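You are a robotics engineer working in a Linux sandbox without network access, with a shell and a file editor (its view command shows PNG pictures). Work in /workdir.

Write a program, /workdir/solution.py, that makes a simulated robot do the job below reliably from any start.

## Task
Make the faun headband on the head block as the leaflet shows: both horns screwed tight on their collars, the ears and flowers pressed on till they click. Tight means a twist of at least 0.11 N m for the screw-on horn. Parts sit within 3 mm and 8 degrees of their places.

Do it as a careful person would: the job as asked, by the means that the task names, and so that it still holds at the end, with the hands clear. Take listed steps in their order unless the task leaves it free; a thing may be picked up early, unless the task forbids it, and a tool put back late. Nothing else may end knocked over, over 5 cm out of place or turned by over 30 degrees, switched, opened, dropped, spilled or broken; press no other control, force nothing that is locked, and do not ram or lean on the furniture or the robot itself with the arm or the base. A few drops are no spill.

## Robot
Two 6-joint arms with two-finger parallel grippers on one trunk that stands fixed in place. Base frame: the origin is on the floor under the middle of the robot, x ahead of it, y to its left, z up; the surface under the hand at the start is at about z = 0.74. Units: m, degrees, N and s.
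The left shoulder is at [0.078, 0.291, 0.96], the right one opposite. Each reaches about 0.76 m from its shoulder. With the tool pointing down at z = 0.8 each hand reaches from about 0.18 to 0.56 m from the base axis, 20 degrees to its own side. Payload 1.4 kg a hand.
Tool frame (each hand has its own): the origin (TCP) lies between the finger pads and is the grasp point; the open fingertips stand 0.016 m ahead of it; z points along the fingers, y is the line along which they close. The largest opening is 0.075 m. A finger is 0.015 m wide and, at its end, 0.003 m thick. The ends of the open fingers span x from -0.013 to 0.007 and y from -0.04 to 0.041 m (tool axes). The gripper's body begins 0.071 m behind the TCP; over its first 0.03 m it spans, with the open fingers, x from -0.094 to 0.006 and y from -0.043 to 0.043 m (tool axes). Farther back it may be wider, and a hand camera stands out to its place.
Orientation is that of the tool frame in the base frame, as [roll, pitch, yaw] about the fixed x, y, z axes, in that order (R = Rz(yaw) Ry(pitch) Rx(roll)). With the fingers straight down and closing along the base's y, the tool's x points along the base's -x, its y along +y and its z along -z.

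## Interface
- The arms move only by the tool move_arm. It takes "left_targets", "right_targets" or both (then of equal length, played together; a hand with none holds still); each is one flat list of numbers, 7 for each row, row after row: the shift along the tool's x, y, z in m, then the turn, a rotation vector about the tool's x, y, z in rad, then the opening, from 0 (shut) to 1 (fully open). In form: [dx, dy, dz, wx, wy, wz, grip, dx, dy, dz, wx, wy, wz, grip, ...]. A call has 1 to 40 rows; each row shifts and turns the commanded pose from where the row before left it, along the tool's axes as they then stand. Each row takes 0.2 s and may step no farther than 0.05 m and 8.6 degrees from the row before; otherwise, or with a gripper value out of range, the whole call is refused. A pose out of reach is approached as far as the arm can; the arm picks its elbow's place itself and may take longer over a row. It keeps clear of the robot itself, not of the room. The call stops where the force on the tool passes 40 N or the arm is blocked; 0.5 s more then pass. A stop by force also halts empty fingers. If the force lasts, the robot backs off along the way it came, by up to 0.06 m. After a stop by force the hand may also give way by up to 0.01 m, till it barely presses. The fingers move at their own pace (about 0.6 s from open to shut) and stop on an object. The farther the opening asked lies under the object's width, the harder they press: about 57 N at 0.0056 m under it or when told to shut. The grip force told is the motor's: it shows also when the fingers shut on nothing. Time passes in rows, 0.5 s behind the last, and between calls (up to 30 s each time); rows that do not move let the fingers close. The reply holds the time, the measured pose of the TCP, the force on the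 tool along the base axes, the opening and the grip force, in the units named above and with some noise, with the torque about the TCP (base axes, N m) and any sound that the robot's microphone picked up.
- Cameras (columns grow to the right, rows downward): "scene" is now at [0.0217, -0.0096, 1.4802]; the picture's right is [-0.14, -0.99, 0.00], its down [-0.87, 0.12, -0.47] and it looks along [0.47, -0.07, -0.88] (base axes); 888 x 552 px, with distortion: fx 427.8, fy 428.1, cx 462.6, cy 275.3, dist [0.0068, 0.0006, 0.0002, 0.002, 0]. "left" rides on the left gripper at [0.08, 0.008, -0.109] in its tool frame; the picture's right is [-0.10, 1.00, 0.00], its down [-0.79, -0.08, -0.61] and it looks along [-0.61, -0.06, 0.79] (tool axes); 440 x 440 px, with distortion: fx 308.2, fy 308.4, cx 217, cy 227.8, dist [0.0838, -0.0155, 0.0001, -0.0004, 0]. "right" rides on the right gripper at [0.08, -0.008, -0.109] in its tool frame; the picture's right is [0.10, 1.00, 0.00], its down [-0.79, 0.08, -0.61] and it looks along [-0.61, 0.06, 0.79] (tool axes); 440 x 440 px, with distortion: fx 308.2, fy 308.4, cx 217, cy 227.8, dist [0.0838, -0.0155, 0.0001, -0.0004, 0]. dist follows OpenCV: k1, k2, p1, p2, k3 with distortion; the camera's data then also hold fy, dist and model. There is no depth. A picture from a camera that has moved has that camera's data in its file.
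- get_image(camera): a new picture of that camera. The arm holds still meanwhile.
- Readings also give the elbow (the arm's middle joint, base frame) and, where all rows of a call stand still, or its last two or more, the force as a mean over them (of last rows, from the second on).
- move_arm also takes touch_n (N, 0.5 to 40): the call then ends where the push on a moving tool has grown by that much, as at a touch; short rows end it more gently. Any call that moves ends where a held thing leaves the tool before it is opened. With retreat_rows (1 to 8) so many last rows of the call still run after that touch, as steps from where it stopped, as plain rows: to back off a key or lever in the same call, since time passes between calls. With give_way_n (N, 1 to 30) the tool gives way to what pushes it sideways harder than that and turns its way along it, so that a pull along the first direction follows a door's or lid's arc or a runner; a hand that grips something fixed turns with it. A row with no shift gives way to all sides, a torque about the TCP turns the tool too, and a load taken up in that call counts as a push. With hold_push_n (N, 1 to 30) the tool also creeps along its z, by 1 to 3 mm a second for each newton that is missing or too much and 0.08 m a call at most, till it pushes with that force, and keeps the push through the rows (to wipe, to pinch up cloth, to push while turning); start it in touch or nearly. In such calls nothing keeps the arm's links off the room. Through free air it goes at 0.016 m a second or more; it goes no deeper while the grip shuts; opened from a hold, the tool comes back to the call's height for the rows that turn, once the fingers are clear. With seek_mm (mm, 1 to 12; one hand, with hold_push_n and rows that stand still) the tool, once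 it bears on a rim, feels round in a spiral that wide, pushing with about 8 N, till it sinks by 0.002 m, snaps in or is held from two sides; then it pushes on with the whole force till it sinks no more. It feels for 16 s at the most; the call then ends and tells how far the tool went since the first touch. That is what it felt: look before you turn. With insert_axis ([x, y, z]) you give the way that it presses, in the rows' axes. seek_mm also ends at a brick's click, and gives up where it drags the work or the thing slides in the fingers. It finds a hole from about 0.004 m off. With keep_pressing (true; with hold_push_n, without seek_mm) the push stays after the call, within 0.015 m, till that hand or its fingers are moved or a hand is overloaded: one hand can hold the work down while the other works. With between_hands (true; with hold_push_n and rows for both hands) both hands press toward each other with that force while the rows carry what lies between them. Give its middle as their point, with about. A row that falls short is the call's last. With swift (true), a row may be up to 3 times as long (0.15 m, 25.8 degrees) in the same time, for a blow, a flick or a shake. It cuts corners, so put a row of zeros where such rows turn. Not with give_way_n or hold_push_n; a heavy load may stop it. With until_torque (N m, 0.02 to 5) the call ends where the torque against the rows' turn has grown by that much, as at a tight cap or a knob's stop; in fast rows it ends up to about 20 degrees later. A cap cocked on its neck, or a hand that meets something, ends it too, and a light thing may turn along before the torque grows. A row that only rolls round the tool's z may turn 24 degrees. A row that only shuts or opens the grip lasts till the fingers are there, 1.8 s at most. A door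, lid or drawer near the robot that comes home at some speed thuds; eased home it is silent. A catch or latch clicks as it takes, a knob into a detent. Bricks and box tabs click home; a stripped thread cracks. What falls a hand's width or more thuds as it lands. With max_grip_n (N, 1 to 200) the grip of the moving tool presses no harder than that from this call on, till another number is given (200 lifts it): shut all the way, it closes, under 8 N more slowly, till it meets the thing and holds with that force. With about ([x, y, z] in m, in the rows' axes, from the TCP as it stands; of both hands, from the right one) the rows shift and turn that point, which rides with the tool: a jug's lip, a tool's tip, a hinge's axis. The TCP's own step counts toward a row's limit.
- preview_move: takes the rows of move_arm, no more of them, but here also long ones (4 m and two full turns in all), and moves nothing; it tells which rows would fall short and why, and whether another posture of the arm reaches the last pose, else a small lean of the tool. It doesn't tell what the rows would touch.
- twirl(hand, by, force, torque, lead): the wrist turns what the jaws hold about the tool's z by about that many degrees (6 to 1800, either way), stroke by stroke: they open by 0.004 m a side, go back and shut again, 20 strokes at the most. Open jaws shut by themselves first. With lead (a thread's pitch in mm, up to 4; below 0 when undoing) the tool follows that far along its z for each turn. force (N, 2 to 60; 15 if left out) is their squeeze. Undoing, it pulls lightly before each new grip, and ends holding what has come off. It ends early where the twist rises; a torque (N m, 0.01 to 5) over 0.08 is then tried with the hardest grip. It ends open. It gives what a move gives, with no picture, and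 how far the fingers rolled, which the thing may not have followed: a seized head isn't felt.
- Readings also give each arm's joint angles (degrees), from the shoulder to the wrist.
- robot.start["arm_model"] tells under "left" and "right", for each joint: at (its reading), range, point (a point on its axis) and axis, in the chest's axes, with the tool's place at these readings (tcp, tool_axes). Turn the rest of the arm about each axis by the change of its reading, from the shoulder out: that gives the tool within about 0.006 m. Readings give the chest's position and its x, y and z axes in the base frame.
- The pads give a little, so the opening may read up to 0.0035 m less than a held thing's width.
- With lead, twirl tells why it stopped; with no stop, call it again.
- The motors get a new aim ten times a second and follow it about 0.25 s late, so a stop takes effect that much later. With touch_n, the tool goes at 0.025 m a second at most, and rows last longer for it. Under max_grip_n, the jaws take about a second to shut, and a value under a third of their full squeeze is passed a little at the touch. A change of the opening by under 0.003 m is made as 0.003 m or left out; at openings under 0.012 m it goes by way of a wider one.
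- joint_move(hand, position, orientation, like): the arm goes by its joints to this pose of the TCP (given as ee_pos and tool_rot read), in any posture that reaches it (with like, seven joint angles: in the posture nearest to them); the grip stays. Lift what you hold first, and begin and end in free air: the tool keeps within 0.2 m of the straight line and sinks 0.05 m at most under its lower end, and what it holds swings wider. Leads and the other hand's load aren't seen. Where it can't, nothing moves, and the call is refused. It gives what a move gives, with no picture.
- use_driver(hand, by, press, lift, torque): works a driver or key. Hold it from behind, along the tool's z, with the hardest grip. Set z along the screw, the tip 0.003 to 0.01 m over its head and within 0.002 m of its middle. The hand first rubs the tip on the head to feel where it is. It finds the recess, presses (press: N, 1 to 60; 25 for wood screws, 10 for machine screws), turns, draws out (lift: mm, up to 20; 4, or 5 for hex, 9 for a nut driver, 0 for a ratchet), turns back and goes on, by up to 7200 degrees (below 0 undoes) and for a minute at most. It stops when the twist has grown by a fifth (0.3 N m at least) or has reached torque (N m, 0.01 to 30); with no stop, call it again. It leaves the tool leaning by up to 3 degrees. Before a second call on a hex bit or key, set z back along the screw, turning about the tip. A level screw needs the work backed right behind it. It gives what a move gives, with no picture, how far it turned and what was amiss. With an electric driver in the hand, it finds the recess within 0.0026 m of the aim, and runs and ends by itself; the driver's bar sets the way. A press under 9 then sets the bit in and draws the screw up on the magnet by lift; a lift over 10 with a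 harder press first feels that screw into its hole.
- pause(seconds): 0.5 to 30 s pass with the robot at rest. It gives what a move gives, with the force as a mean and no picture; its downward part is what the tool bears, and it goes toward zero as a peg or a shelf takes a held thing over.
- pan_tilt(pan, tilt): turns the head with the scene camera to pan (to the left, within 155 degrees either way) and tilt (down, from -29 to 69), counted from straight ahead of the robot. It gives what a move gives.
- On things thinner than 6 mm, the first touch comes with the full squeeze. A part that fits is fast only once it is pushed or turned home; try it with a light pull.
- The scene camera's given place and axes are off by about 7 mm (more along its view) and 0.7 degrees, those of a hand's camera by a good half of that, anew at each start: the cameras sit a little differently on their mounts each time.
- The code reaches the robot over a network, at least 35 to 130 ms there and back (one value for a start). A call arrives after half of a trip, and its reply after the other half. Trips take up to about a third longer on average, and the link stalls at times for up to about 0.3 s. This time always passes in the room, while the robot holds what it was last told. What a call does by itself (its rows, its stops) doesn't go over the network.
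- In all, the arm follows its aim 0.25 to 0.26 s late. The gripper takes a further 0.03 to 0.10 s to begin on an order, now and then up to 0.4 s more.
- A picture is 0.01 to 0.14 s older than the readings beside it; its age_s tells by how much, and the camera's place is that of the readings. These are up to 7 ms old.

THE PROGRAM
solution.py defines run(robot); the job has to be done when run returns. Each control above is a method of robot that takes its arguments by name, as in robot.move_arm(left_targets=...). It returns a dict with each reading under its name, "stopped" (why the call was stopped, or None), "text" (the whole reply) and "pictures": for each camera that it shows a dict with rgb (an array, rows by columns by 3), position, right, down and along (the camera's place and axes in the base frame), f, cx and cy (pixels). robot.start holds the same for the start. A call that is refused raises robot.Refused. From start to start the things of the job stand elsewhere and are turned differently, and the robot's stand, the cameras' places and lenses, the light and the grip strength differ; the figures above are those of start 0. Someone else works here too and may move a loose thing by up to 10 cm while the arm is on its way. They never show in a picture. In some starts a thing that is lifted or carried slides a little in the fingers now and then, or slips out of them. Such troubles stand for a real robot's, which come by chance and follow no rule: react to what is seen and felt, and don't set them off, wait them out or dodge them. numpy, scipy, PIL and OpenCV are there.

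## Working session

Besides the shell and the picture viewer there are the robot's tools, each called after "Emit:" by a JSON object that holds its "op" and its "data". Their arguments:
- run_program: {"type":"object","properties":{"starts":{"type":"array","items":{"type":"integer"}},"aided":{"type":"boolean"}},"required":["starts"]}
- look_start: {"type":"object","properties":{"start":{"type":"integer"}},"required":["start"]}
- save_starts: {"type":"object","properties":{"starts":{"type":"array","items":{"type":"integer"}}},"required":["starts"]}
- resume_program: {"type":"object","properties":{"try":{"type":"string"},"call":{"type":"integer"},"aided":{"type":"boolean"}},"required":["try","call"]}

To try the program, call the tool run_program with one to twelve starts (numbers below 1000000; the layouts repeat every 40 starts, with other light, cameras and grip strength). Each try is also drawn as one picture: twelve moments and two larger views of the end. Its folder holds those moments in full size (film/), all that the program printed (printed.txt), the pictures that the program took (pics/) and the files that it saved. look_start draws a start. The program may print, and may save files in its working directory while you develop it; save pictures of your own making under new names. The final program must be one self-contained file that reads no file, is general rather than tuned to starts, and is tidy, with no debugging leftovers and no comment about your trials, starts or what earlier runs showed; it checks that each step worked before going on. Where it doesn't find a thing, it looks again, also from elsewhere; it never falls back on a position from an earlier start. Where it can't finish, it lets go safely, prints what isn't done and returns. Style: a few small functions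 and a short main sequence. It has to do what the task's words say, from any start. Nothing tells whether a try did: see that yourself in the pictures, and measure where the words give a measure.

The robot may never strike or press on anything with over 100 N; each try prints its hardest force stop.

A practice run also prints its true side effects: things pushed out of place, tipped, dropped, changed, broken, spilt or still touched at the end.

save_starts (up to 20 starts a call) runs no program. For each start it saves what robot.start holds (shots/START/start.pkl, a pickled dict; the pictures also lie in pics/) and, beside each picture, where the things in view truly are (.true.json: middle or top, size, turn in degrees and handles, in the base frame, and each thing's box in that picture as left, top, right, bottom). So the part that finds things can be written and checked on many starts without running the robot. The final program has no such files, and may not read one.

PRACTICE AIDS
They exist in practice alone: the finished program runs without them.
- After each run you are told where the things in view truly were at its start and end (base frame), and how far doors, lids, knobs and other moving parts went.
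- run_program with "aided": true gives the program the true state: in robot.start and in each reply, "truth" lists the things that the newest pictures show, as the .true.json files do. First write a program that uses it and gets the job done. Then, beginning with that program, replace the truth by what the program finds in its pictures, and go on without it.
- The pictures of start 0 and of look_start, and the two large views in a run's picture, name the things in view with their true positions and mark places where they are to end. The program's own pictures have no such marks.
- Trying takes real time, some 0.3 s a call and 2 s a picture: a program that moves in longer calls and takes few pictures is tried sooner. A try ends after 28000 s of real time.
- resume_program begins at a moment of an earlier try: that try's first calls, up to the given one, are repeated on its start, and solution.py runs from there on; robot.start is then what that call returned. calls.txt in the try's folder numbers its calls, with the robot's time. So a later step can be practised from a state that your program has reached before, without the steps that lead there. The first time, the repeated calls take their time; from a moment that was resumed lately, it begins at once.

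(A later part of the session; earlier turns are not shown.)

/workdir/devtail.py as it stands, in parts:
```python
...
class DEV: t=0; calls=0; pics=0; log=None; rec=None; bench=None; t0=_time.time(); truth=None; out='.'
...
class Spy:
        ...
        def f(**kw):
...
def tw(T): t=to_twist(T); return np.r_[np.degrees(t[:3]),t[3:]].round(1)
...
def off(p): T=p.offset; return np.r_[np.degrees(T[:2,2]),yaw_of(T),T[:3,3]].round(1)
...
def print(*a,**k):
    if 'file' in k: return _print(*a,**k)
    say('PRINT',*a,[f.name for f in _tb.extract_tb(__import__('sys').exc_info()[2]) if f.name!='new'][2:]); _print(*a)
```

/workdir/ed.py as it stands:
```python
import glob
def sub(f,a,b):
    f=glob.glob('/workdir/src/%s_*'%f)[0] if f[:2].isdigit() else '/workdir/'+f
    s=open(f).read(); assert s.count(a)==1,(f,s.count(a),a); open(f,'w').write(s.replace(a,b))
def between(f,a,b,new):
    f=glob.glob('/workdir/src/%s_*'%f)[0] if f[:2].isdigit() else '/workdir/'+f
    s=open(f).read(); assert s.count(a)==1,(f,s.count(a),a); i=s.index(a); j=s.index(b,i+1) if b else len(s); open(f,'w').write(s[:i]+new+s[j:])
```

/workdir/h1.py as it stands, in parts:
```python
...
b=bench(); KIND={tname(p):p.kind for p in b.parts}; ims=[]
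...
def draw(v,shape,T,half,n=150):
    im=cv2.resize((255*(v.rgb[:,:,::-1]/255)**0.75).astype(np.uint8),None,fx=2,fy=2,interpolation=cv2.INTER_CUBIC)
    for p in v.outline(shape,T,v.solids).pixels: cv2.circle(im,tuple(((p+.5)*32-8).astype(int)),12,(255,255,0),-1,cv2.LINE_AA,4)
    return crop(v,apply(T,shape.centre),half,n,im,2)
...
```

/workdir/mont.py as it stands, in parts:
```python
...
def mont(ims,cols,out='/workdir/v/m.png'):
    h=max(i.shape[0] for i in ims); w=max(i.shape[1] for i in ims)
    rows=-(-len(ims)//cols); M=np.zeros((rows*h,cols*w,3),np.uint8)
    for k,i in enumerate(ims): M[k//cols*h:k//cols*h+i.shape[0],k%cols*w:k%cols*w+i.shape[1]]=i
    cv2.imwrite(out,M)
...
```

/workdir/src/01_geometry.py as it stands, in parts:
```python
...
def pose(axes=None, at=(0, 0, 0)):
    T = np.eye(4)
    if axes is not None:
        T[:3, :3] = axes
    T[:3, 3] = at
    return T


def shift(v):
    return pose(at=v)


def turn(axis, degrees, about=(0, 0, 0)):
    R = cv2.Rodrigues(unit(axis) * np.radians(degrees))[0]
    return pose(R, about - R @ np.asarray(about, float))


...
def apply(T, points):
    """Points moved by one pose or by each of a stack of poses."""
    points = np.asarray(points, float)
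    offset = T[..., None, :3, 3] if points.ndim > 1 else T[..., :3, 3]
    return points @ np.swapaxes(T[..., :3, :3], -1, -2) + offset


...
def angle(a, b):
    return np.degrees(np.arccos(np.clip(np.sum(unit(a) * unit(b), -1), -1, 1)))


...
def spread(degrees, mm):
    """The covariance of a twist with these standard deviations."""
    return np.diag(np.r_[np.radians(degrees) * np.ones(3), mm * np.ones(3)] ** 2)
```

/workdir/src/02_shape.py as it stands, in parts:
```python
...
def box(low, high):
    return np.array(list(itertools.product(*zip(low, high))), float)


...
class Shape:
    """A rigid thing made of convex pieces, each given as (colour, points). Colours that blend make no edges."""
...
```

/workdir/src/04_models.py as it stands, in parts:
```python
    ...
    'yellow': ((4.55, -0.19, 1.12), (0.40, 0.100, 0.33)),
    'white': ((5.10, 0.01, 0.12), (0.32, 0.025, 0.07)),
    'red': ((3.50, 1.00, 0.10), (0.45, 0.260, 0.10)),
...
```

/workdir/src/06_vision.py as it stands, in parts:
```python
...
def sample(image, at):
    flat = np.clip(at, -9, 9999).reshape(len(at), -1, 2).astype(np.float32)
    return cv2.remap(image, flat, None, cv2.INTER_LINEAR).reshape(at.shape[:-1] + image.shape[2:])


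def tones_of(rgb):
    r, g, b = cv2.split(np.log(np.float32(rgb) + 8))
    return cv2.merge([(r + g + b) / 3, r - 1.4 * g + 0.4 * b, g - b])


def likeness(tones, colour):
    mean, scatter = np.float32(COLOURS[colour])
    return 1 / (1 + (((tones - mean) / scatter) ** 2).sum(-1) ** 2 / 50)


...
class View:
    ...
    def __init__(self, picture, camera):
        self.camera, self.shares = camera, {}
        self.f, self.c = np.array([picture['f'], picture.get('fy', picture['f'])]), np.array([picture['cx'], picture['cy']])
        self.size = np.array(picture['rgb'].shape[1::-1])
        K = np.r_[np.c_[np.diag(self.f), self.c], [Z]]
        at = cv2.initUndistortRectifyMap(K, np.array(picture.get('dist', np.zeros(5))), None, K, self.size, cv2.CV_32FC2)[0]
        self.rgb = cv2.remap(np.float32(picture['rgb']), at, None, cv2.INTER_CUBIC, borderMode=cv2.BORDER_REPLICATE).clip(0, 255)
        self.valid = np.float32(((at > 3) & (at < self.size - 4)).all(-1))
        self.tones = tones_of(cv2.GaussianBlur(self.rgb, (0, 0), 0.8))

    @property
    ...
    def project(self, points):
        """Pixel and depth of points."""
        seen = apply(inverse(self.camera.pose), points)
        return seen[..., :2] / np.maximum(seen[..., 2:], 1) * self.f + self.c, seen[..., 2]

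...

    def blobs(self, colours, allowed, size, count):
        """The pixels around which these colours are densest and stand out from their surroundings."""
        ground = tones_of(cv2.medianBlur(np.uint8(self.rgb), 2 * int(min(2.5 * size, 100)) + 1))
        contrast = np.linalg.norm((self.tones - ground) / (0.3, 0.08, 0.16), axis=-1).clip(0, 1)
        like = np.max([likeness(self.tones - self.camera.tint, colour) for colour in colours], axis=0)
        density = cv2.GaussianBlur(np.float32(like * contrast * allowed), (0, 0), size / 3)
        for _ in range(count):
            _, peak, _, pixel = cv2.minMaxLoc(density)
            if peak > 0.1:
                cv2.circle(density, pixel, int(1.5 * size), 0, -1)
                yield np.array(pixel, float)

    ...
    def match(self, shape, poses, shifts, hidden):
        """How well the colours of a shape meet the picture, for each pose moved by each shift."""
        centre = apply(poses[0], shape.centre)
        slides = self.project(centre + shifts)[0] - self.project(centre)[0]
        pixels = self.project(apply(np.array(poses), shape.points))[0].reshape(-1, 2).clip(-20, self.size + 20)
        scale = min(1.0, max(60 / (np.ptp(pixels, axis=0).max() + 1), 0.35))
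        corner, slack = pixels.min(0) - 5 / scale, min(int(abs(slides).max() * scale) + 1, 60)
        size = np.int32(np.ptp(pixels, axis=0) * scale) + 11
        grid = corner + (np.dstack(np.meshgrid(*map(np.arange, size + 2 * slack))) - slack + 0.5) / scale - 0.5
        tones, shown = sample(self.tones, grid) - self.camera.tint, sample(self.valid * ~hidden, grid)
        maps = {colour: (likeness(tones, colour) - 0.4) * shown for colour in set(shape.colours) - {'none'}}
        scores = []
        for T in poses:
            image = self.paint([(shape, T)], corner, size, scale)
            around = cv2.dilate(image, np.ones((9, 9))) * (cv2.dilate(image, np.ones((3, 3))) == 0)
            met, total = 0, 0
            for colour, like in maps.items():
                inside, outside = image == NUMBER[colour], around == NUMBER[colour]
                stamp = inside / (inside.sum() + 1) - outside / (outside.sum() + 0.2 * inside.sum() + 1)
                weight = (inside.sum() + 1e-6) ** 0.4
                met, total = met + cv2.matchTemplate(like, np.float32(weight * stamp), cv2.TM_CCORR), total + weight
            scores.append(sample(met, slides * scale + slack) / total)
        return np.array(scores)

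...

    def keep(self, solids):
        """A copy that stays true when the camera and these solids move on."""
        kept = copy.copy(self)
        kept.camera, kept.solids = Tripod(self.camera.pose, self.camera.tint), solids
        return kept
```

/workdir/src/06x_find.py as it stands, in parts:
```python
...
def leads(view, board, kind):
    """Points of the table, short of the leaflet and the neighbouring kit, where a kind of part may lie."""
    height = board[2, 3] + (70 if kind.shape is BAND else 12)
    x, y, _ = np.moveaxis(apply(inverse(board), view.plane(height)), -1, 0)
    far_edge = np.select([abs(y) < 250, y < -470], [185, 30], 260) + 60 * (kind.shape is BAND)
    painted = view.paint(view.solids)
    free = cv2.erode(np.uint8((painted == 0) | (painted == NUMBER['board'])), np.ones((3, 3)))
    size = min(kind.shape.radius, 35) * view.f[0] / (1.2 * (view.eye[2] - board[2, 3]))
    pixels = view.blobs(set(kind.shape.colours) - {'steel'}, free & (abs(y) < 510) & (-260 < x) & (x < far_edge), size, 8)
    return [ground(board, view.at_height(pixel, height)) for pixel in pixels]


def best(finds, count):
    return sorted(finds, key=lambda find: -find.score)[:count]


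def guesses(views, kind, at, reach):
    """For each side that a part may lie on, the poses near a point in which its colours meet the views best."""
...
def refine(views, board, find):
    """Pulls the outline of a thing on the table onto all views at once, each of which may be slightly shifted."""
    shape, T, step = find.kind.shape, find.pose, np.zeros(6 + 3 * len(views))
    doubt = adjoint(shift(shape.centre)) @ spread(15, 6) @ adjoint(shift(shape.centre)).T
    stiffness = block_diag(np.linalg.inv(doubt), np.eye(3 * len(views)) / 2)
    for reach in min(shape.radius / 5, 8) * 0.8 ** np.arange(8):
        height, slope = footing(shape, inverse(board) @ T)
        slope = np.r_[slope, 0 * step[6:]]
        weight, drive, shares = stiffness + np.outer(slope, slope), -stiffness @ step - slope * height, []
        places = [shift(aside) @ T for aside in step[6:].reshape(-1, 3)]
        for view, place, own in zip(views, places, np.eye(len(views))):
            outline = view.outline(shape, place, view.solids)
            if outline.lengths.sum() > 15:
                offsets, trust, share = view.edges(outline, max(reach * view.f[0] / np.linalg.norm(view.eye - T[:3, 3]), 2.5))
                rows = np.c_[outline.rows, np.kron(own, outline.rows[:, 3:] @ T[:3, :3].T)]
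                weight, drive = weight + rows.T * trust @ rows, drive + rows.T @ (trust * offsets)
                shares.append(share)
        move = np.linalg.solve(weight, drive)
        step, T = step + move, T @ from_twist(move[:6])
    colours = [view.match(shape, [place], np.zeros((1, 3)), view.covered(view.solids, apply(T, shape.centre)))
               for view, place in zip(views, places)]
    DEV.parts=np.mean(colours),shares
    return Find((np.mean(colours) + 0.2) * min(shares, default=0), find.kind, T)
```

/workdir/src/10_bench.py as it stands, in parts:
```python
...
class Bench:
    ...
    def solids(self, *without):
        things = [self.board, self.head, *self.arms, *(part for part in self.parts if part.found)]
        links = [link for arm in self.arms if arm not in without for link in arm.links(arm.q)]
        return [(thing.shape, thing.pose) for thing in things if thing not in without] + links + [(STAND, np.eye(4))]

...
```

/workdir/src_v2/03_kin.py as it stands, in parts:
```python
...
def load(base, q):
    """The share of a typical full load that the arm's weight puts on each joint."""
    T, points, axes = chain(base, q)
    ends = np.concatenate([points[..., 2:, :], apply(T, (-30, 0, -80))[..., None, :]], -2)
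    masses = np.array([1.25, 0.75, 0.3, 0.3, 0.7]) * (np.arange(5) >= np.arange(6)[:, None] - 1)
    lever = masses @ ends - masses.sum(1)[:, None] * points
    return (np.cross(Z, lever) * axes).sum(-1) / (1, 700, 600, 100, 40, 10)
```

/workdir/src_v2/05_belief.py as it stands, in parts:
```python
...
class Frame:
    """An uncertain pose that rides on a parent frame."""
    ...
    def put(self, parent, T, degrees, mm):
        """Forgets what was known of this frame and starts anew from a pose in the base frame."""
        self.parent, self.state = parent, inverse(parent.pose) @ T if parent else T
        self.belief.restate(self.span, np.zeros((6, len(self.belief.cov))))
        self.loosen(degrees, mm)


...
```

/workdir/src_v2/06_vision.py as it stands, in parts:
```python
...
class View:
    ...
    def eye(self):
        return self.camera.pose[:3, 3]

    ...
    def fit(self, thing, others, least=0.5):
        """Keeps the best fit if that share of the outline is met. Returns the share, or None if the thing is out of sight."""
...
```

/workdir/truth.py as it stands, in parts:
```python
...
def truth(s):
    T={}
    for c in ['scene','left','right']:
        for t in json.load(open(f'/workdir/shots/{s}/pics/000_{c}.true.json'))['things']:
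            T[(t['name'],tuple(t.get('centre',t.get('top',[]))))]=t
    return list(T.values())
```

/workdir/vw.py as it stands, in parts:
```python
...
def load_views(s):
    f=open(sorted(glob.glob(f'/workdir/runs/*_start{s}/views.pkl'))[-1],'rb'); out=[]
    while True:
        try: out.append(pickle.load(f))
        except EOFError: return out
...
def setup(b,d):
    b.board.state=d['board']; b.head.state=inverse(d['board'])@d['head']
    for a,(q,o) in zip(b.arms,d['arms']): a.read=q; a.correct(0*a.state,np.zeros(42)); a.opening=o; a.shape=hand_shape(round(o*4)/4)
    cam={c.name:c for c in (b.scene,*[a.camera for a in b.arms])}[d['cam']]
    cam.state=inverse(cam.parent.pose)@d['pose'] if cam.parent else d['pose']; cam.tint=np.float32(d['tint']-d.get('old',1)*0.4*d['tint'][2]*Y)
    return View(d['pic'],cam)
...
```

```bash
cd /workdir && cat > s2.py <<'E'
from h1 import *
ims=[]
for s in map(int,sys.argv[1:]):
    V=load_views(s); d=[d for d in V if d['cam']=='scene'][0]
    v=setup(b,d); uv=v.project(b.board.pose[:3,3])[0].astype(int)
    im=v.rgb[:,:,::-1].astype(np.uint8); x=np.clip(uv[0]-330,0,888-660); ims.append(cv2.resize(im[uv[1]-120:uv[1]+130,x:x+660],None,fx=2,fy=2,interpolation=cv2.INTER_CUBIC))
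    print(s,v.camera.tint)
    h=[t for x in V for t in x['truth'] or [] if t['name']=='head block' and 'centre' in t][0]; M=b.board.pose@shift(-1e3*np.r_[h['centre'][:2],.749])
    for t in d['truth']:
        if t['name']=='white daisy' and 'centre' in t:
            p=v.project(apply(M,1e3*np.array(t['centre']))+8*Z)[0].round().astype(int); T=(v.tones-v.camera.tint)[p[1],p[0]-9:p[0]+10]; print(T.T)
            break
mont(ims,1)
E
python s2.py 0 3 4
```

```text
0 [ 0.06  0.   -0.05]
[[ 4.65  4.67  4.77  4.93  5.06  5.05  4.92  4.78  4.74  4.78  4.84  4.91  5.    5.08  5.11  5.04  4.85  4.59  4.39]
 [-0.01 -0.   -0.   -0.    0.    0.01  0.02  0.02  0.    0.01  0.03  0.03  0.02  0.01  0.01  0.01  0.01 -0.   -0.01]
 [ 0.07  0.08  0.09  0.1   0.11  0.16  0.26  0.44  0.58  0.57  0.45  0.29  0.18  0.13  0.12  0.11  0.11  0.11  0.1 ]]
3 [-0.02 -0.02 -0.12]
[[ 4.37  4.41  4.63  4.94  5.14  5.18  5.07  4.89  4.82  4.82  4.82  4.85  4.95  5.1   5.22  5.29  5.22  4.96  4.53]
 [-0.01 -0.02 -0.01  0.01  0.01  0.02  0.02  0.01 -0.01 -0.    0.02  0.03  0.02  0.02  0.01  0.01  0.01  0.01 -0.  ]
 [ 0.07  0.08  0.09  0.11  0.13  0.17  0.26  0.44  0.58  0.6   0.48  0.32  0.19  0.13  0.12  0.12  0.12  0.12  0.11]]
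4 [ 0.07  0.01 -0.04]
[[ 4.58  4.57  4.55  4.51  4.5   4.67  4.94  5.09  5.15  5.15  5.19  5.21  5.17  5.1   4.91  4.7   4.63  4.63  4.62]
 [ 0.01 -0.   -0.01 -0.02 -0.   -0.   -0.   -0.01 -0.01 -0.02 -0.02 -0.03 -0.03 -0.01 -0.    0.01  0.01  0.   -0.  ]
 [ 0.07  0.08  0.09  0.09  0.1   0.11  0.11  0.11  0.12  0.13  0.13  0.14  0.13  0.12  0.11  0.09  0.08  0.07  0.08]]
```

View /workdir/v/m.png

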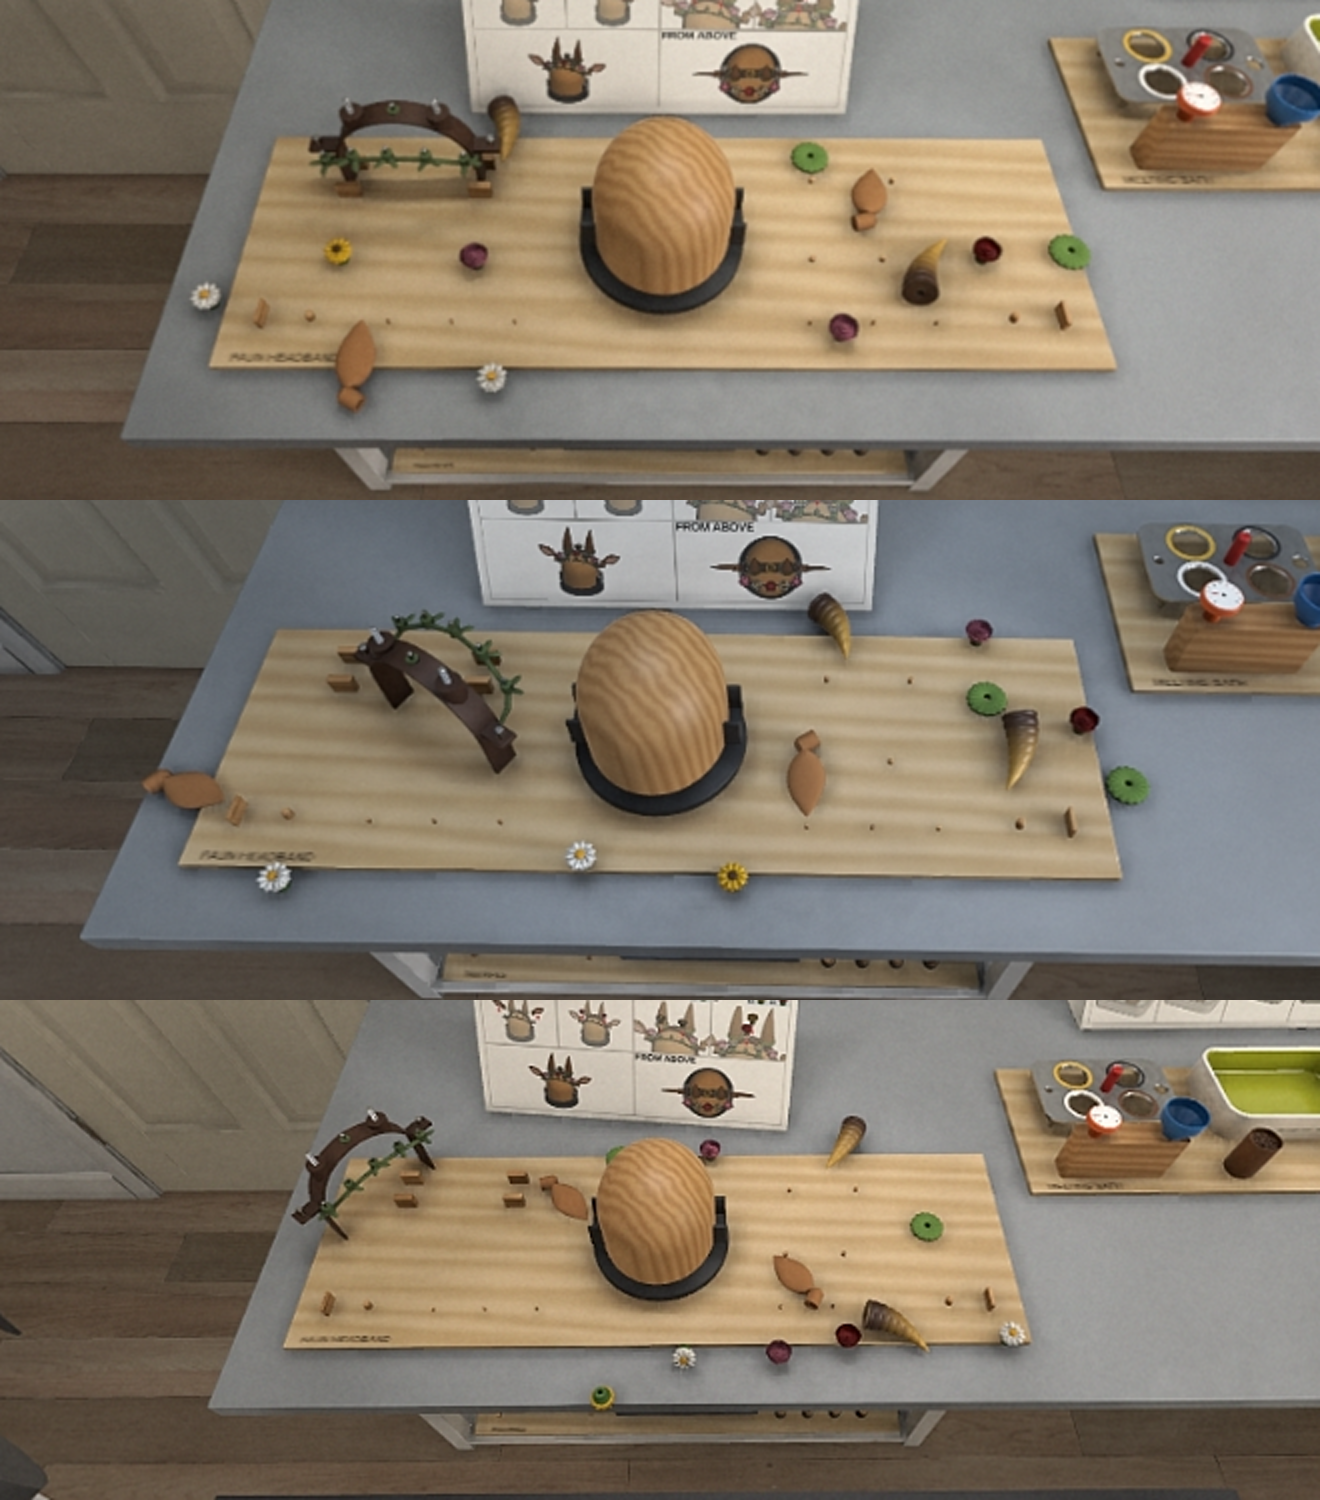

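```bash
cd /workdir && cat > e.py <<'E'
from ed import *
sub('04',"'white': ((5.10,","'white': ((5.25,")
between('06','    def blobs(','        for _ in range(count)','''    def blobs(self, colours, allowed, size, count):
        """The pixels around which these colours are densest."""
        like = np.max([likeness(self.tones - self.camera.tint, colour) for colour in colours], axis=0)
        density = cv2.GaussianBlur(np.float32(like * self.contrast * allowed), (0, 0), size / 3)
''')
sub('06',"        self.tones = tones_of(cv2.GaussianBlur(self.rgb, (0, 0), 0.8))\n","        self.tones, self.contrast = tones_of(cv2.GaussianBlur(self.rgb, (0, 0), 0.8)), np.ones_like(self.valid)\n")
sub('06',"""        maps = {colour: (likeness(tones, colour) - 0.4) * shown for colour in set(shape.colours) - {'none'}}
        scores = []
""","""        contrast, scores = sample(self.contrast, grid), []
        maps = {colour: (likeness(tones, colour) * contrast - 0.4) * shown for colour in set(shape.colours) - {'none'}}
""")
between('06','    def keep(',None,'''    def keep(self, solids):
        """A copy for finding what stands out from the table. It stays true when the camera and these solids move on."""
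        kept, reach = copy.copy(self), np.clip(45 * self.f[0] / (self.eye[2] - TABLE), 1, 100)
        ground = tones_of(cv2.medianBlur(np.uint8(self.rgb), 2 * int(reach) + 1))
        kept.camera, kept.solids = Tripod(self.camera.pose, self.camera.tint), solids
        kept.contrast = np.linalg.norm((self.tones - ground) / np.float32([0.3, 0.08, 0.16]), axis=-1).clip(0, 1)
        return kept
''')
sub('06x',"set(kind.shape.colours) - {'steel'}","set(kind.shape.colours) - {'steel', 'green'}")
sub('06x',"(np.mean(colours) + 0.2) * min","(np.mean(colours) + 0.2 + 0.1 * (T[2, 2] > 0.9)) * min")
E
python e.py; (python s1.py 6 12 > v/s1b.txt &  python s1.py 0 6 > v/s1a.txt; wait) ; cat v/s1a.txt v/s1b.txt
```

```text
0 13 15s min 0.35 sunflower false 0.41 | MISSING left daisy | MISSING right daisy | lost white daisy -1.00 | lost white daisy -1.00
1 13 15s min 0.42 red rose false 0.40 | MISSING left daisy | MISSING right daisy | lost white daisy -1.00 | lost white daisy -1.00
2 13 15s min 0.46 red rose false 0.35 | right horn->screw-on horn e24 s0.46 | right ear->left faun ear e3 s0.63 | left daisy->yellow sunflower e207 s0.24 | right daisy->white daisy e206 s0.23 | lost screw-on horn -1.00 | lost right faun ear 0.49 | lost white daisy -1.00 | lost white daisy -1.00
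3 12 16s min 0.33 sunflower false 0.41 | left pink rose->pink rose e13 s0.58 | MISSING right pink rose | MISSING left daisy | MISSING right daisy | lost white daisy -1.00 | lost white daisy -1.00 | lost pink rose -1.00
4 13 14s min 0.67 red rose false 0.36 | MISSING right collar | right pink rose->pink rose e14 s0.68 | left daisy->yellow sunflower e157 s0.23 | MISSING right daisy | sunflower->screw-on horn e33 s0.24 | lost moss collar 0.00 | lost white daisy -1.00 | lost white daisy -1.00 | lost pink rose -1.00 | lost yellow sunflower -1.00
5 13 15s min 0.37 right pink rose false 0.34 | MISSING right collar | lost moss collar -1.00
6 13 17s min 0.49 right pink rose false 0.35 | MISSING right collar | MISSING left daisy | MISSING right daisy | lost moss collar -1.00 | lost white daisy -1.00 | lost white daisy -1.00
7 13 15s min 0.29 sunflower false 0.42 | right pink rose->pink rose e12 s0.64 | MISSING left daisy | MISSING right daisy | lost white daisy -1.00 | lost white daisy -1.00 | lost pink rose -1.00
8 13 16s min 0.4 right collar false 0.34 | MISSING left daisy | MISSING right daisy | lost white daisy -1.00 | lost white daisy -1.00
9 12 15s min 0.46 sunflower false 0.39 | MISSING right collar | right horn->screw-on horn e21 s0.70 | MISSING left daisy | MISSING right daisy | lost screw-on horn -1.00 | lost white daisy -1.00 | lost white daisy -1.00
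10 13 15s min 0.36 sunflower false 0.45 | right horn->screw-on horn e14 s0.70 | left daisy->screw-on horn e139 s0.23 | MISSING right daisy | lost screw-on horn 0.67 | lost white daisy -1.00 | lost white daisy -1.00
11 13 14s min 0.36 sunflower false 0.39 | right horn->screw-on horn e18 s0.69 | left pink rose->pink rose e12 s0.66 | left daisy->white daisy e165 s0.23 | right daisy->left faun ear e106 s0.22 | lost screw-on horn 0.66 | lost white daisy -1.00 | lost white daisy -1.00 | lost pink rose -1.00
```

```bash
cd /workdir && cat > s3.py <<'E'
from h1 import *
s=int(sys.argv[1]); kind=KIND[sys.argv[2]]
V=load_views(s); d=[d for d in V if d['cam']=='scene'][0]
v=setup(b,d).keep(b.solids()); print([t['centre'] for t in d['truth'] if t['name']==sys.argv[2]])
for at in leads(v,b.board.pose,kind):
    g=best(guesses([v],kind,at,0.7*kind.shape.radius+5),2); f=refine([v],b.board.pose,g[0])
    print(at.round(),round(g[0].score,2),angle(g[0].pose[:3,2],Z).round(),round(f.score,2),DEV.parts); ims+=[draw(v,kind.shape,g[0].pose,kind.shape.radius+25),draw(v,kind.shape,f.pose,kind.shape.radius+25)]
mont(ims,8)
E
python s3.py 0 'white daisy'
```

```text
[[0.413, 0.412, 0.752], [0.331, 0.13, 0.752]]
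[645. -87. 740.] 0.18 90.0 0.07 (np.float64(0.18692154088874735), [np.float64(0.1895149750048332)])
[ 642. -111.  740.] 0.18 63.0 0.17 (np.float64(0.184226596380291), [np.float64(0.4297804187231997)])
[647.  31. 740.] 0.19 90.0 0.09 (np.float64(0.18707058762713452), [np.float64(0.23980942803961477)])
[250. 222. 742.] 0.23 90.0 0.06 (np.float64(0.2111372205097475), [np.float64(0.14557458583268892)])
[644.  55. 740.] 0.17 63.0 0.1 (np.float64(0.13211538607679546), [np.float64(0.29670977486765737)])
[648.  89. 740.] 0.16 90.0 0.09 (np.float64(0.1422447321426671), [np.float64(0.2515011443329148)])
[ 646. -174.  740.] 0.22 63.0 0.11 (np.float64(0.18074595673252944), [np.float64(0.29908377986042883)])
[643.   7. 740.] 0.18 90.0 0.03 (np.float64(0.17721323609600076), [np.float64(0.08377087732894148)])
```

View /workdir/v/m.png

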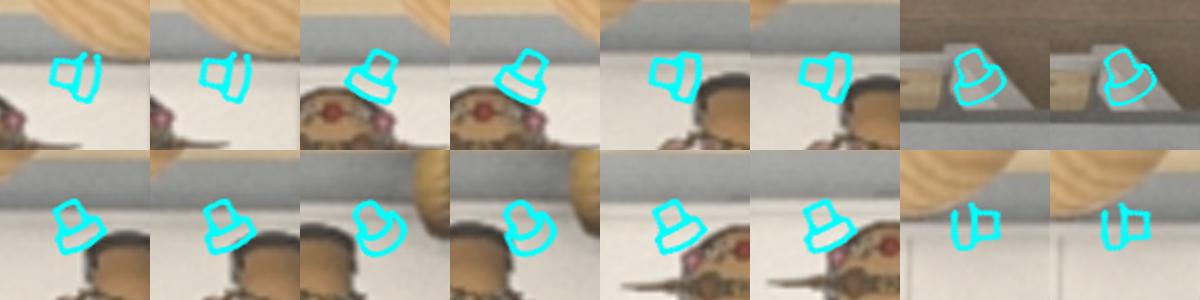

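```bash
cd /workdir && cat > e.py <<'E'
from ed import *
sub('06',"        density = cv2.GaussianBlur(np.float32(like * self.contrast * allowed), (0, 0), size / 3)\n","""        near, around = (cv2.GaussianBlur(like * self.contrast, (0, 0), blur) for blur in (size / 2.5, size))
        density = (near - around) * allowed
""")
sub('06',"are densest.","are denser than farther off.")
sub('06',"peak > 0.1","peak > 0.05")
sub('06x',"size, 8)","size, 10)")
E
python e.py; (python s1.py 6 12 > v/s1b.txt; cp v/m.png v/mb.png ) &  (sleep 8; python s1.py 0 6 > v/s1a.txt; cp v/m.png v/ma.png) ; wait ; cat v/s1a.txt v/s1b.txt
```

```text
0 13 17s min 0.35 sunflower false 0.33 | left daisy->pink rose e146 s0.24 | right daisy->pink rose e148 s0.23 | lost white daisy -1.00 | lost white daisy -1.00
1 13 20s min 0.34 right daisy false 0.41 | 
2 13 17s min 0.46 red rose false 0.35 | right horn->screw-on horn e24 s0.46 | right ear->left faun ear e3 s0.63 | left daisy->white daisy e120 s0.33 | right daisy->white daisy e177 s0.29 | lost screw-on horn -1.00 | lost right faun ear 0.50 | lost white daisy -1.00 | lost white daisy -1.00
3 12 17s min 0.33 sunflower false 0.40 | left pink rose->pink rose e13 s0.58 | MISSING right pink rose | left daisy->white daisy e135 s0.31 | right daisy->yellow sunflower e126 s0.30 | lost white daisy -1.00 | lost white daisy -1.00 | lost pink rose -1.00
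4 13 14s min 0.53 sunflower false 0.42 | MISSING right collar | right pink rose->pink rose e14 s0.68 | left daisy->yellow sunflower e61 s0.31 | right daisy->screw-on horn e126 s0.24 | lost moss collar 0.00 | lost white daisy -1.00 | lost white daisy -1.00 | lost pink rose -1.00
5 13 18s min 0.37 right pink rose false 0.34 | 
6 13 18s min 0.38 left daisy false 0.34 | MISSING right daisy | lost white daisy -1.00
7 13 17s min 0.29 sunflower false 0.42 | right pink rose->pink rose e12 s0.64 | right daisy->left faun ear e144 s0.30 | lost white daisy -1.00 | lost pink rose -1.00
8 13 16s min 0.33 sunflower false 0.42 | MISSING right daisy | lost white daisy -1.00
9 12 17s min 0.36 right daisy false 0.42 | MISSING right collar | left horn->screw-on horn e21 s0.69 | right horn->screw-on horn e22 s0.65 | lost screw-on horn -1.00 | lost screw-on horn 0.64
10 13 16s min 0.37 sunflower false 0.45 | MISSING right daisy | lost white daisy -1.00
11 13 17s min 0.36 sunflower false 0.38 | right horn->screw-on horn e18 s0.69 | left pink rose->pink rose e12 s0.66 | left daisy->white daisy e165 s0.23 | right daisy->left faun ear e104 s0.21 | lost screw-on horn 0.66 | lost white daisy -1.00 | lost white daisy -1.00 | lost pink rose -1.00
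```

```bash
cd /workdir && python s3.py 0 'white daisy' | cut -c1-80; cp v/m.png v/a.png; python s3.py 9 'screw-on horn' | cut -c1-80 | head -4; python -c "
import cv2,numpy as np
cv2.imwrite('v/m.png',np.vstack([cv2.imread('v/a.png'),cv2.imread('v/m.png')[:150]]))"
```

```text
[[0.413, 0.412, 0.752], [0.331, 0.13, 0.752]]
[462. 291. 750.] 0.2 63.0 0.11 (np.float64(0.17877548225037354), [np.float64(0.2
[ 244. -264.  741.] 0.22 90.0 0.19 (np.float64(0.20796760498142136), [np.float64
[ 229. -245.  741.] 0.24 90.0 0.2 (np.float64(0.22710012538292804), [np.float64(
[238. 217. 742.] 0.24 0.0 0.15 (np.float64(0.2339794949630898), [np.float64(0.27
[ 232. -141.  741.] 0.26 63.0 0.22 (np.float64(0.2412775332336038), [np.float64(
[ 232. -161.  741.] 0.26 90.0 0.23 (np.float64(0.25367624784566), [np.float64(0.
[ 231. -182.  741.] 0.25 90.0 0.24 (np.float64(0.2572276160747698), [np.float64(
[ 231. -203.  741.] 0.24 63.0 0.21 (np.float64(0.2481543433259945), [np.float64(
[ 233. -121.  741.] 0.25 63.0 0.22 (np.float64(0.24692520379760635), [np.float64
[663. 105. 740.] 0.23 63.0 0.07 (np.float64(0.2064724410148695), [np.float64(0.1
[[0.471, -0.215, 0.761], [0.478, 0.003, 0.761]]
[ 471. -204.  751.] 0.66 100.0 0.65 (np.float64(0.6242632639987538), [np.float64
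[510. 615. 742.] 0.47 100.0 0.42 (np.float64(0.4546262641234078), [np.float64(0.
[471.  11. 751.] 0.61 100.0 0.69 (np.float64(0.5793478225178127), [np.float64(0.
```

View /workdir/v/m.png

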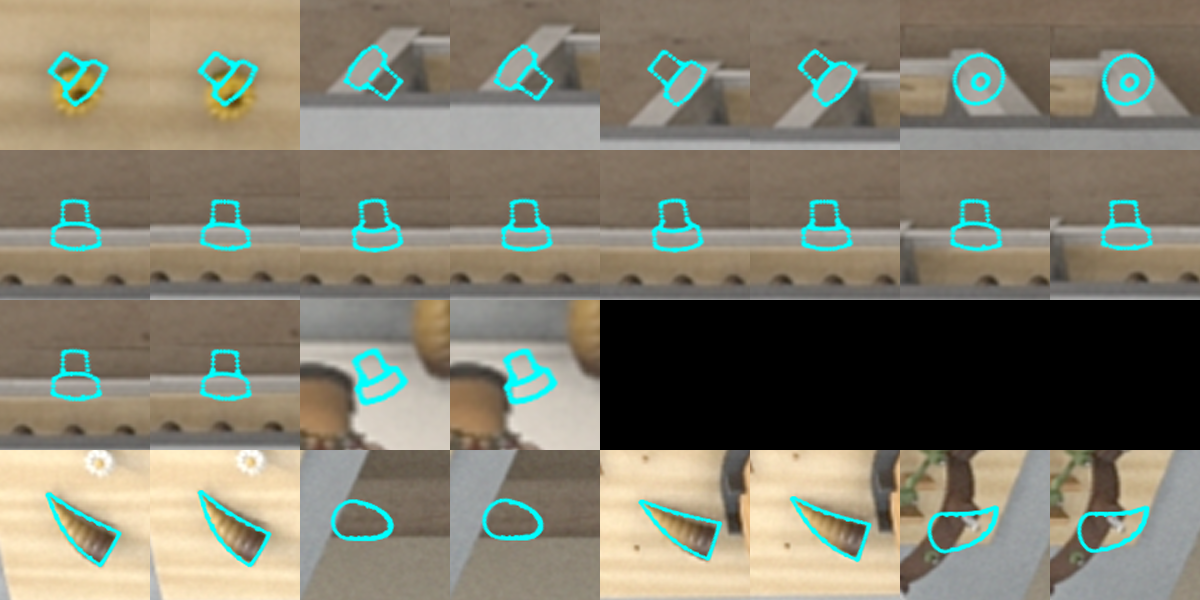

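```bash
cd /workdir && cat > a7.py <<'E'
import json,glob,numpy as np
np.set_printoptions(suppress=True,linewidth=200)
R=[];names=set()
for s in range(40):
    T=[t for f in glob.glob(f'shots/{s}/pics/*.true.json') for t in (lambda j:j if isinstance(j,list) else j['things'])(json.load(open(f)))]
    names|={t['name'] for t in T}
    h=[t for t in T if t['name'] in('head block','headband board') and 'centre' in t][0]['centre']
    seen={(t['name'],*t['centre']) for t in T if 'centre' in t and any(k in t['name'] for k in('rose','daisy','horn','ear','collar','sunfl','vine'))}
    R+=[(s,n,1e3*(x-h[0]),1e3*(y-h[1]),1e3*x,1e3*y) for n,x,y,z in seen]
print(names,len(R))
for k in (2,3,4,5):
    S=sorted(R,key=lambda r:r[k]); print([(r[0],r[1][-6:],round(r[2]),round(r[3]),round(r[k])) for r in S[:7]]); print([(r[0],r[1][-6:],round(r[2]),round(r[3]),round(r[k])) for r in S[-7:]])
print([(r[0],r[1][-6:],round(r[2]),round(r[3]),round(r[4])) for r in R if r[2]>70 and abs(r[3])<90])
E
python a7.py
```

```text
Traceback (most recent call last):
  File "/workdir/a7.py", line 7, in <module>
    h=[t for t in T if t['name'] in('head block','headband board') and 'centre' in t][0]['centre']
      ~~~~~~~~~~~~~~~~~~~~~~~~~~~~~~~~~~~~~~~~~~~~~~~~~~~~~~~~~~~~~~~~~~~~~~~~~~~~~~~^^^
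IndexError: list index out of range
```

```bash
cd /workdir && cat truth.py | head -30; ls shots/0/pics
```

```text
import json,pickle
def truth(s):
    T={}
    for c in ['scene','left','right']:
        for t in json.load(open(f'/workdir/shots/{s}/pics/000_{c}.true.json'))['things']:
            T[(t['name'],tuple(t.get('centre',t.get('top',[]))))]=t
    return list(T.values())
000_left.json
000_left.png
000_left.true.json
000_right.json
000_right.png
000_right.true.json
000_scene.json
000_scene.png
000_scene.true.json
```

```bash
cd /workdir && sed -i "s/    h=\[t for.*/    h=[t.get('centre',t.get('top')) for t in T if t['name'] in('head block','headband board')]\n    if not h: print('nohead',s); continue\n    h=h[0]/" a7.py && python a7.py
```

```text
nohead 5
nohead 16
nohead 18
nohead 27
nohead 31
nohead 36
{'right faun ear', 'left faun ear', 'cup rack', 'yellow sunflower', 'pink rose', 'vine headband', 'red rose', 'headband board', 'dial thermometer', 'white daisy', 'brown pellet cup', 'moss collar', 'screw-on horn', 'head block', 'headband leaflet', 'filling funnel'} 430
[(4, 'flower', -194, 56, -194), (13, 'n horn', -189, -24, -189), (34, 'n horn', -176, -364, -176), (23, 'n horn', -170, -54, -170), (11, 'n horn', -159, -296, -159), (15, 'k rose', -154, -320, -154), (25, 'k rose', -153, -57, -153)]
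[(38, 'k rose', 149, -137, 149), (23, 'k rose', 152, -70, 152), (23, 'k rose', 165, -153, 165), (26, 'n horn', 166, -51, 166), (32, ' daisy', 167, -15, 167), (8, 'n horn', 180, -324, 180), (9, 'k rose', 227, -303, 227)]
[(15, 'n horn', -29, -483, -483), (20, 'n horn', -25, -446, -446), (3, 'collar', -39, -444, -444), (22, 'n horn', -67, -444, -444), (24, 'collar', -99, -444, -444), (34, ' daisy', -131, -443, -443), (39, 'n horn', -133, -432, -432)]
[(8, 'k rose', -143, 438, 438), (19, 'k rose', -129, 438, 438), (3, 'un ear', -61, 440, 440), (20, 'flower', -97, 442, 442), (14, 'un ear', -109, 443, 443), (21, 'un ear', -31, 443, 443), (35, 'un ear', -44, 445, 445)]
[(8, 'collar', -149, -33, 181), (8, ' daisy', -148, 321, 182), (8, 'k rose', -143, 438, 187), (23, 'n horn', -170, -54, 210), (15, 'k rose', -154, -320, 226), (25, 'k rose', -153, -57, 227), (6, 'n horn', -151, -104, 229)]
[(13, ' daisy', 147, 294, 627), (21, 'flower', 147, -42, 627), (22, 'k rose', 102, -126, 632), (22, 'n horn', 104, -244, 634), (22, 'flower', 112, 91, 642), (9, 'k rose', 227, -303, 657), (22, 'collar', 138, -48, 668)]
[(15, 'n horn', -29, -483, -558), (8, 'd rose', -22, -412, -487), (32, 'k rose', -29, -403, -478), (22, 'n horn', -67, -444, -469), (24, 'collar', -99, -444, -469), (22, 'un ear', -109, -430, -455), (8, 'un ear', 70, -373, -448)]
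[(30, 'un ear', -80, 421, 496), (7, 'flower', 47, 381, 506), (7, ' daisy', -127, 387, 512), (9, 'un ear', -17, 389, 514), (20, 'flower', -97, 442, 517), (9, ' daisy', -142, 435, 560), (3, 'un ear', -61, 440, 565)]
[(1, 'd rose', 128, 29, 508), (2, 'd rose', 126, -89, 606), (4, 'collar', 126, 58, 606), (4, 'k rose', 130, -59, 610), (11, 'k rose', 120, 89, 550), (12, 'n horn', 132, 68, 562), (20, 'collar', 124, -84, 604), (21, 'flower', 147, -42, 627), (22, 'collar', 138, -48, 668), (23, 'k rose', 152, -70, 532), (23, ' daisy', 114, 21, 494), (24, 'collar', 130, -64, 610), (25, 'n horn', 111, -78, 491), (26, 'n horn', 166, -51, 596), (32, ' daisy', 167, -15, 597), (33, 'un ear', 121, 46, 601), (37, 'collar', 137, -50, 517), (39, 'collar', 132, 70, 562)]
```

```bash
cd /workdir && cat > a8.py <<'E'
from truth import *
import numpy as np
out=[]
for s in range(40):
    T=truth(s); h=[t.get('centre',t.get('top')) for t in T if t['name'] in('head block','headband board')]
    L=[t for t in T if t['name']=='headband leaflet']
    if h and L:
        if not out: print(L[0])
        c=L[0].get('centre',L[0].get('top')); out.append((s,round(1e3*h[0][0]),*np.round(1e3*(np.array(c)-h[0]))[:2].astype(int).tolist(),L[0].get('turn',L[0].get('turned'))))
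print(out)
E
python a8.py
```

```text
{'name': 'headband leaflet', 'centre': [0.656, -0.019, 0.873], 'size': [0.42, 0.193, 0.265], 'yaw': -89.0, 'tilt': 0, 'foot_top_z': [0.74, 1.005], 'box': [77, 243, 372, 459]}
[(1, 380, 276, 6, None), (8, 330, 264, 0, None), (15, 380, 276, -45, None)]
```

```bash
cd /workdir && cat > s4.py <<'E'
from h1 import *
LEAFLET=Shape([('white',apply(turn(Y,28),box((0,-210,0),(3,210,297))))],8)
L=Frame(b.belief,b.board,np.eye(4),spread(0,0),LEAFLET)
for s in range(12):
    V=load_views(s); d=[d for d in V if d['cam']=='scene'][0]
    v=setup(b,d); b.belief.cov*=0; L.put(b.board,b.board.pose@shift((190,0,-9)),(0.1,2,3),(20,25,0.5))
    sh=v.fit(L,b.solids()); print(s,sh,tw(L.state))
    if s<6: ims.append(draw(v.keep(b.solids()),LEAFLET,L.pose,270,400)[::-1,::-1])
mont(ims,3)
E
python s4.py
```

```text
0 0.7211715000211943 [  0.   -0.4  -0.2 179.9   0.8  -9.4]
1 0.7233050306612999 [  0.   -0.5   1.1 185.1   4.3  -9.4]
2 0.35267265713412504 [  0.   0.  -0. 190.   0.  -9.]
3 0.64293298684623 [  0.   -1.5   0.  181.1   0.2 -10.7]
4 0.3918464591371572 [  0.   0.   0. 190.   0.  -9.]
5 0.3590385370474625 [  0.  -0.   0. 190.   0.  -9.]
6 0.22138994875919654 [ -0.  -0.  -0. 190.   0.  -9.]
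7 0.22589554014747726 [  0.  -0.  -0. 190.  -0.  -9.]
8 0.7758920913357402 [  0.   -0.4  -1.9 173.2   3.3  -9.4]
9 0.365782840999436 [ -0.   0.   0. 190.   0.  -9.]
10 0.4098756155608601 [ -0.  -0.  -0. 190.  -0.  -9.]
11 0.2656316093788621 [ -0.   0.   0. 190.   0.  -9.]
```

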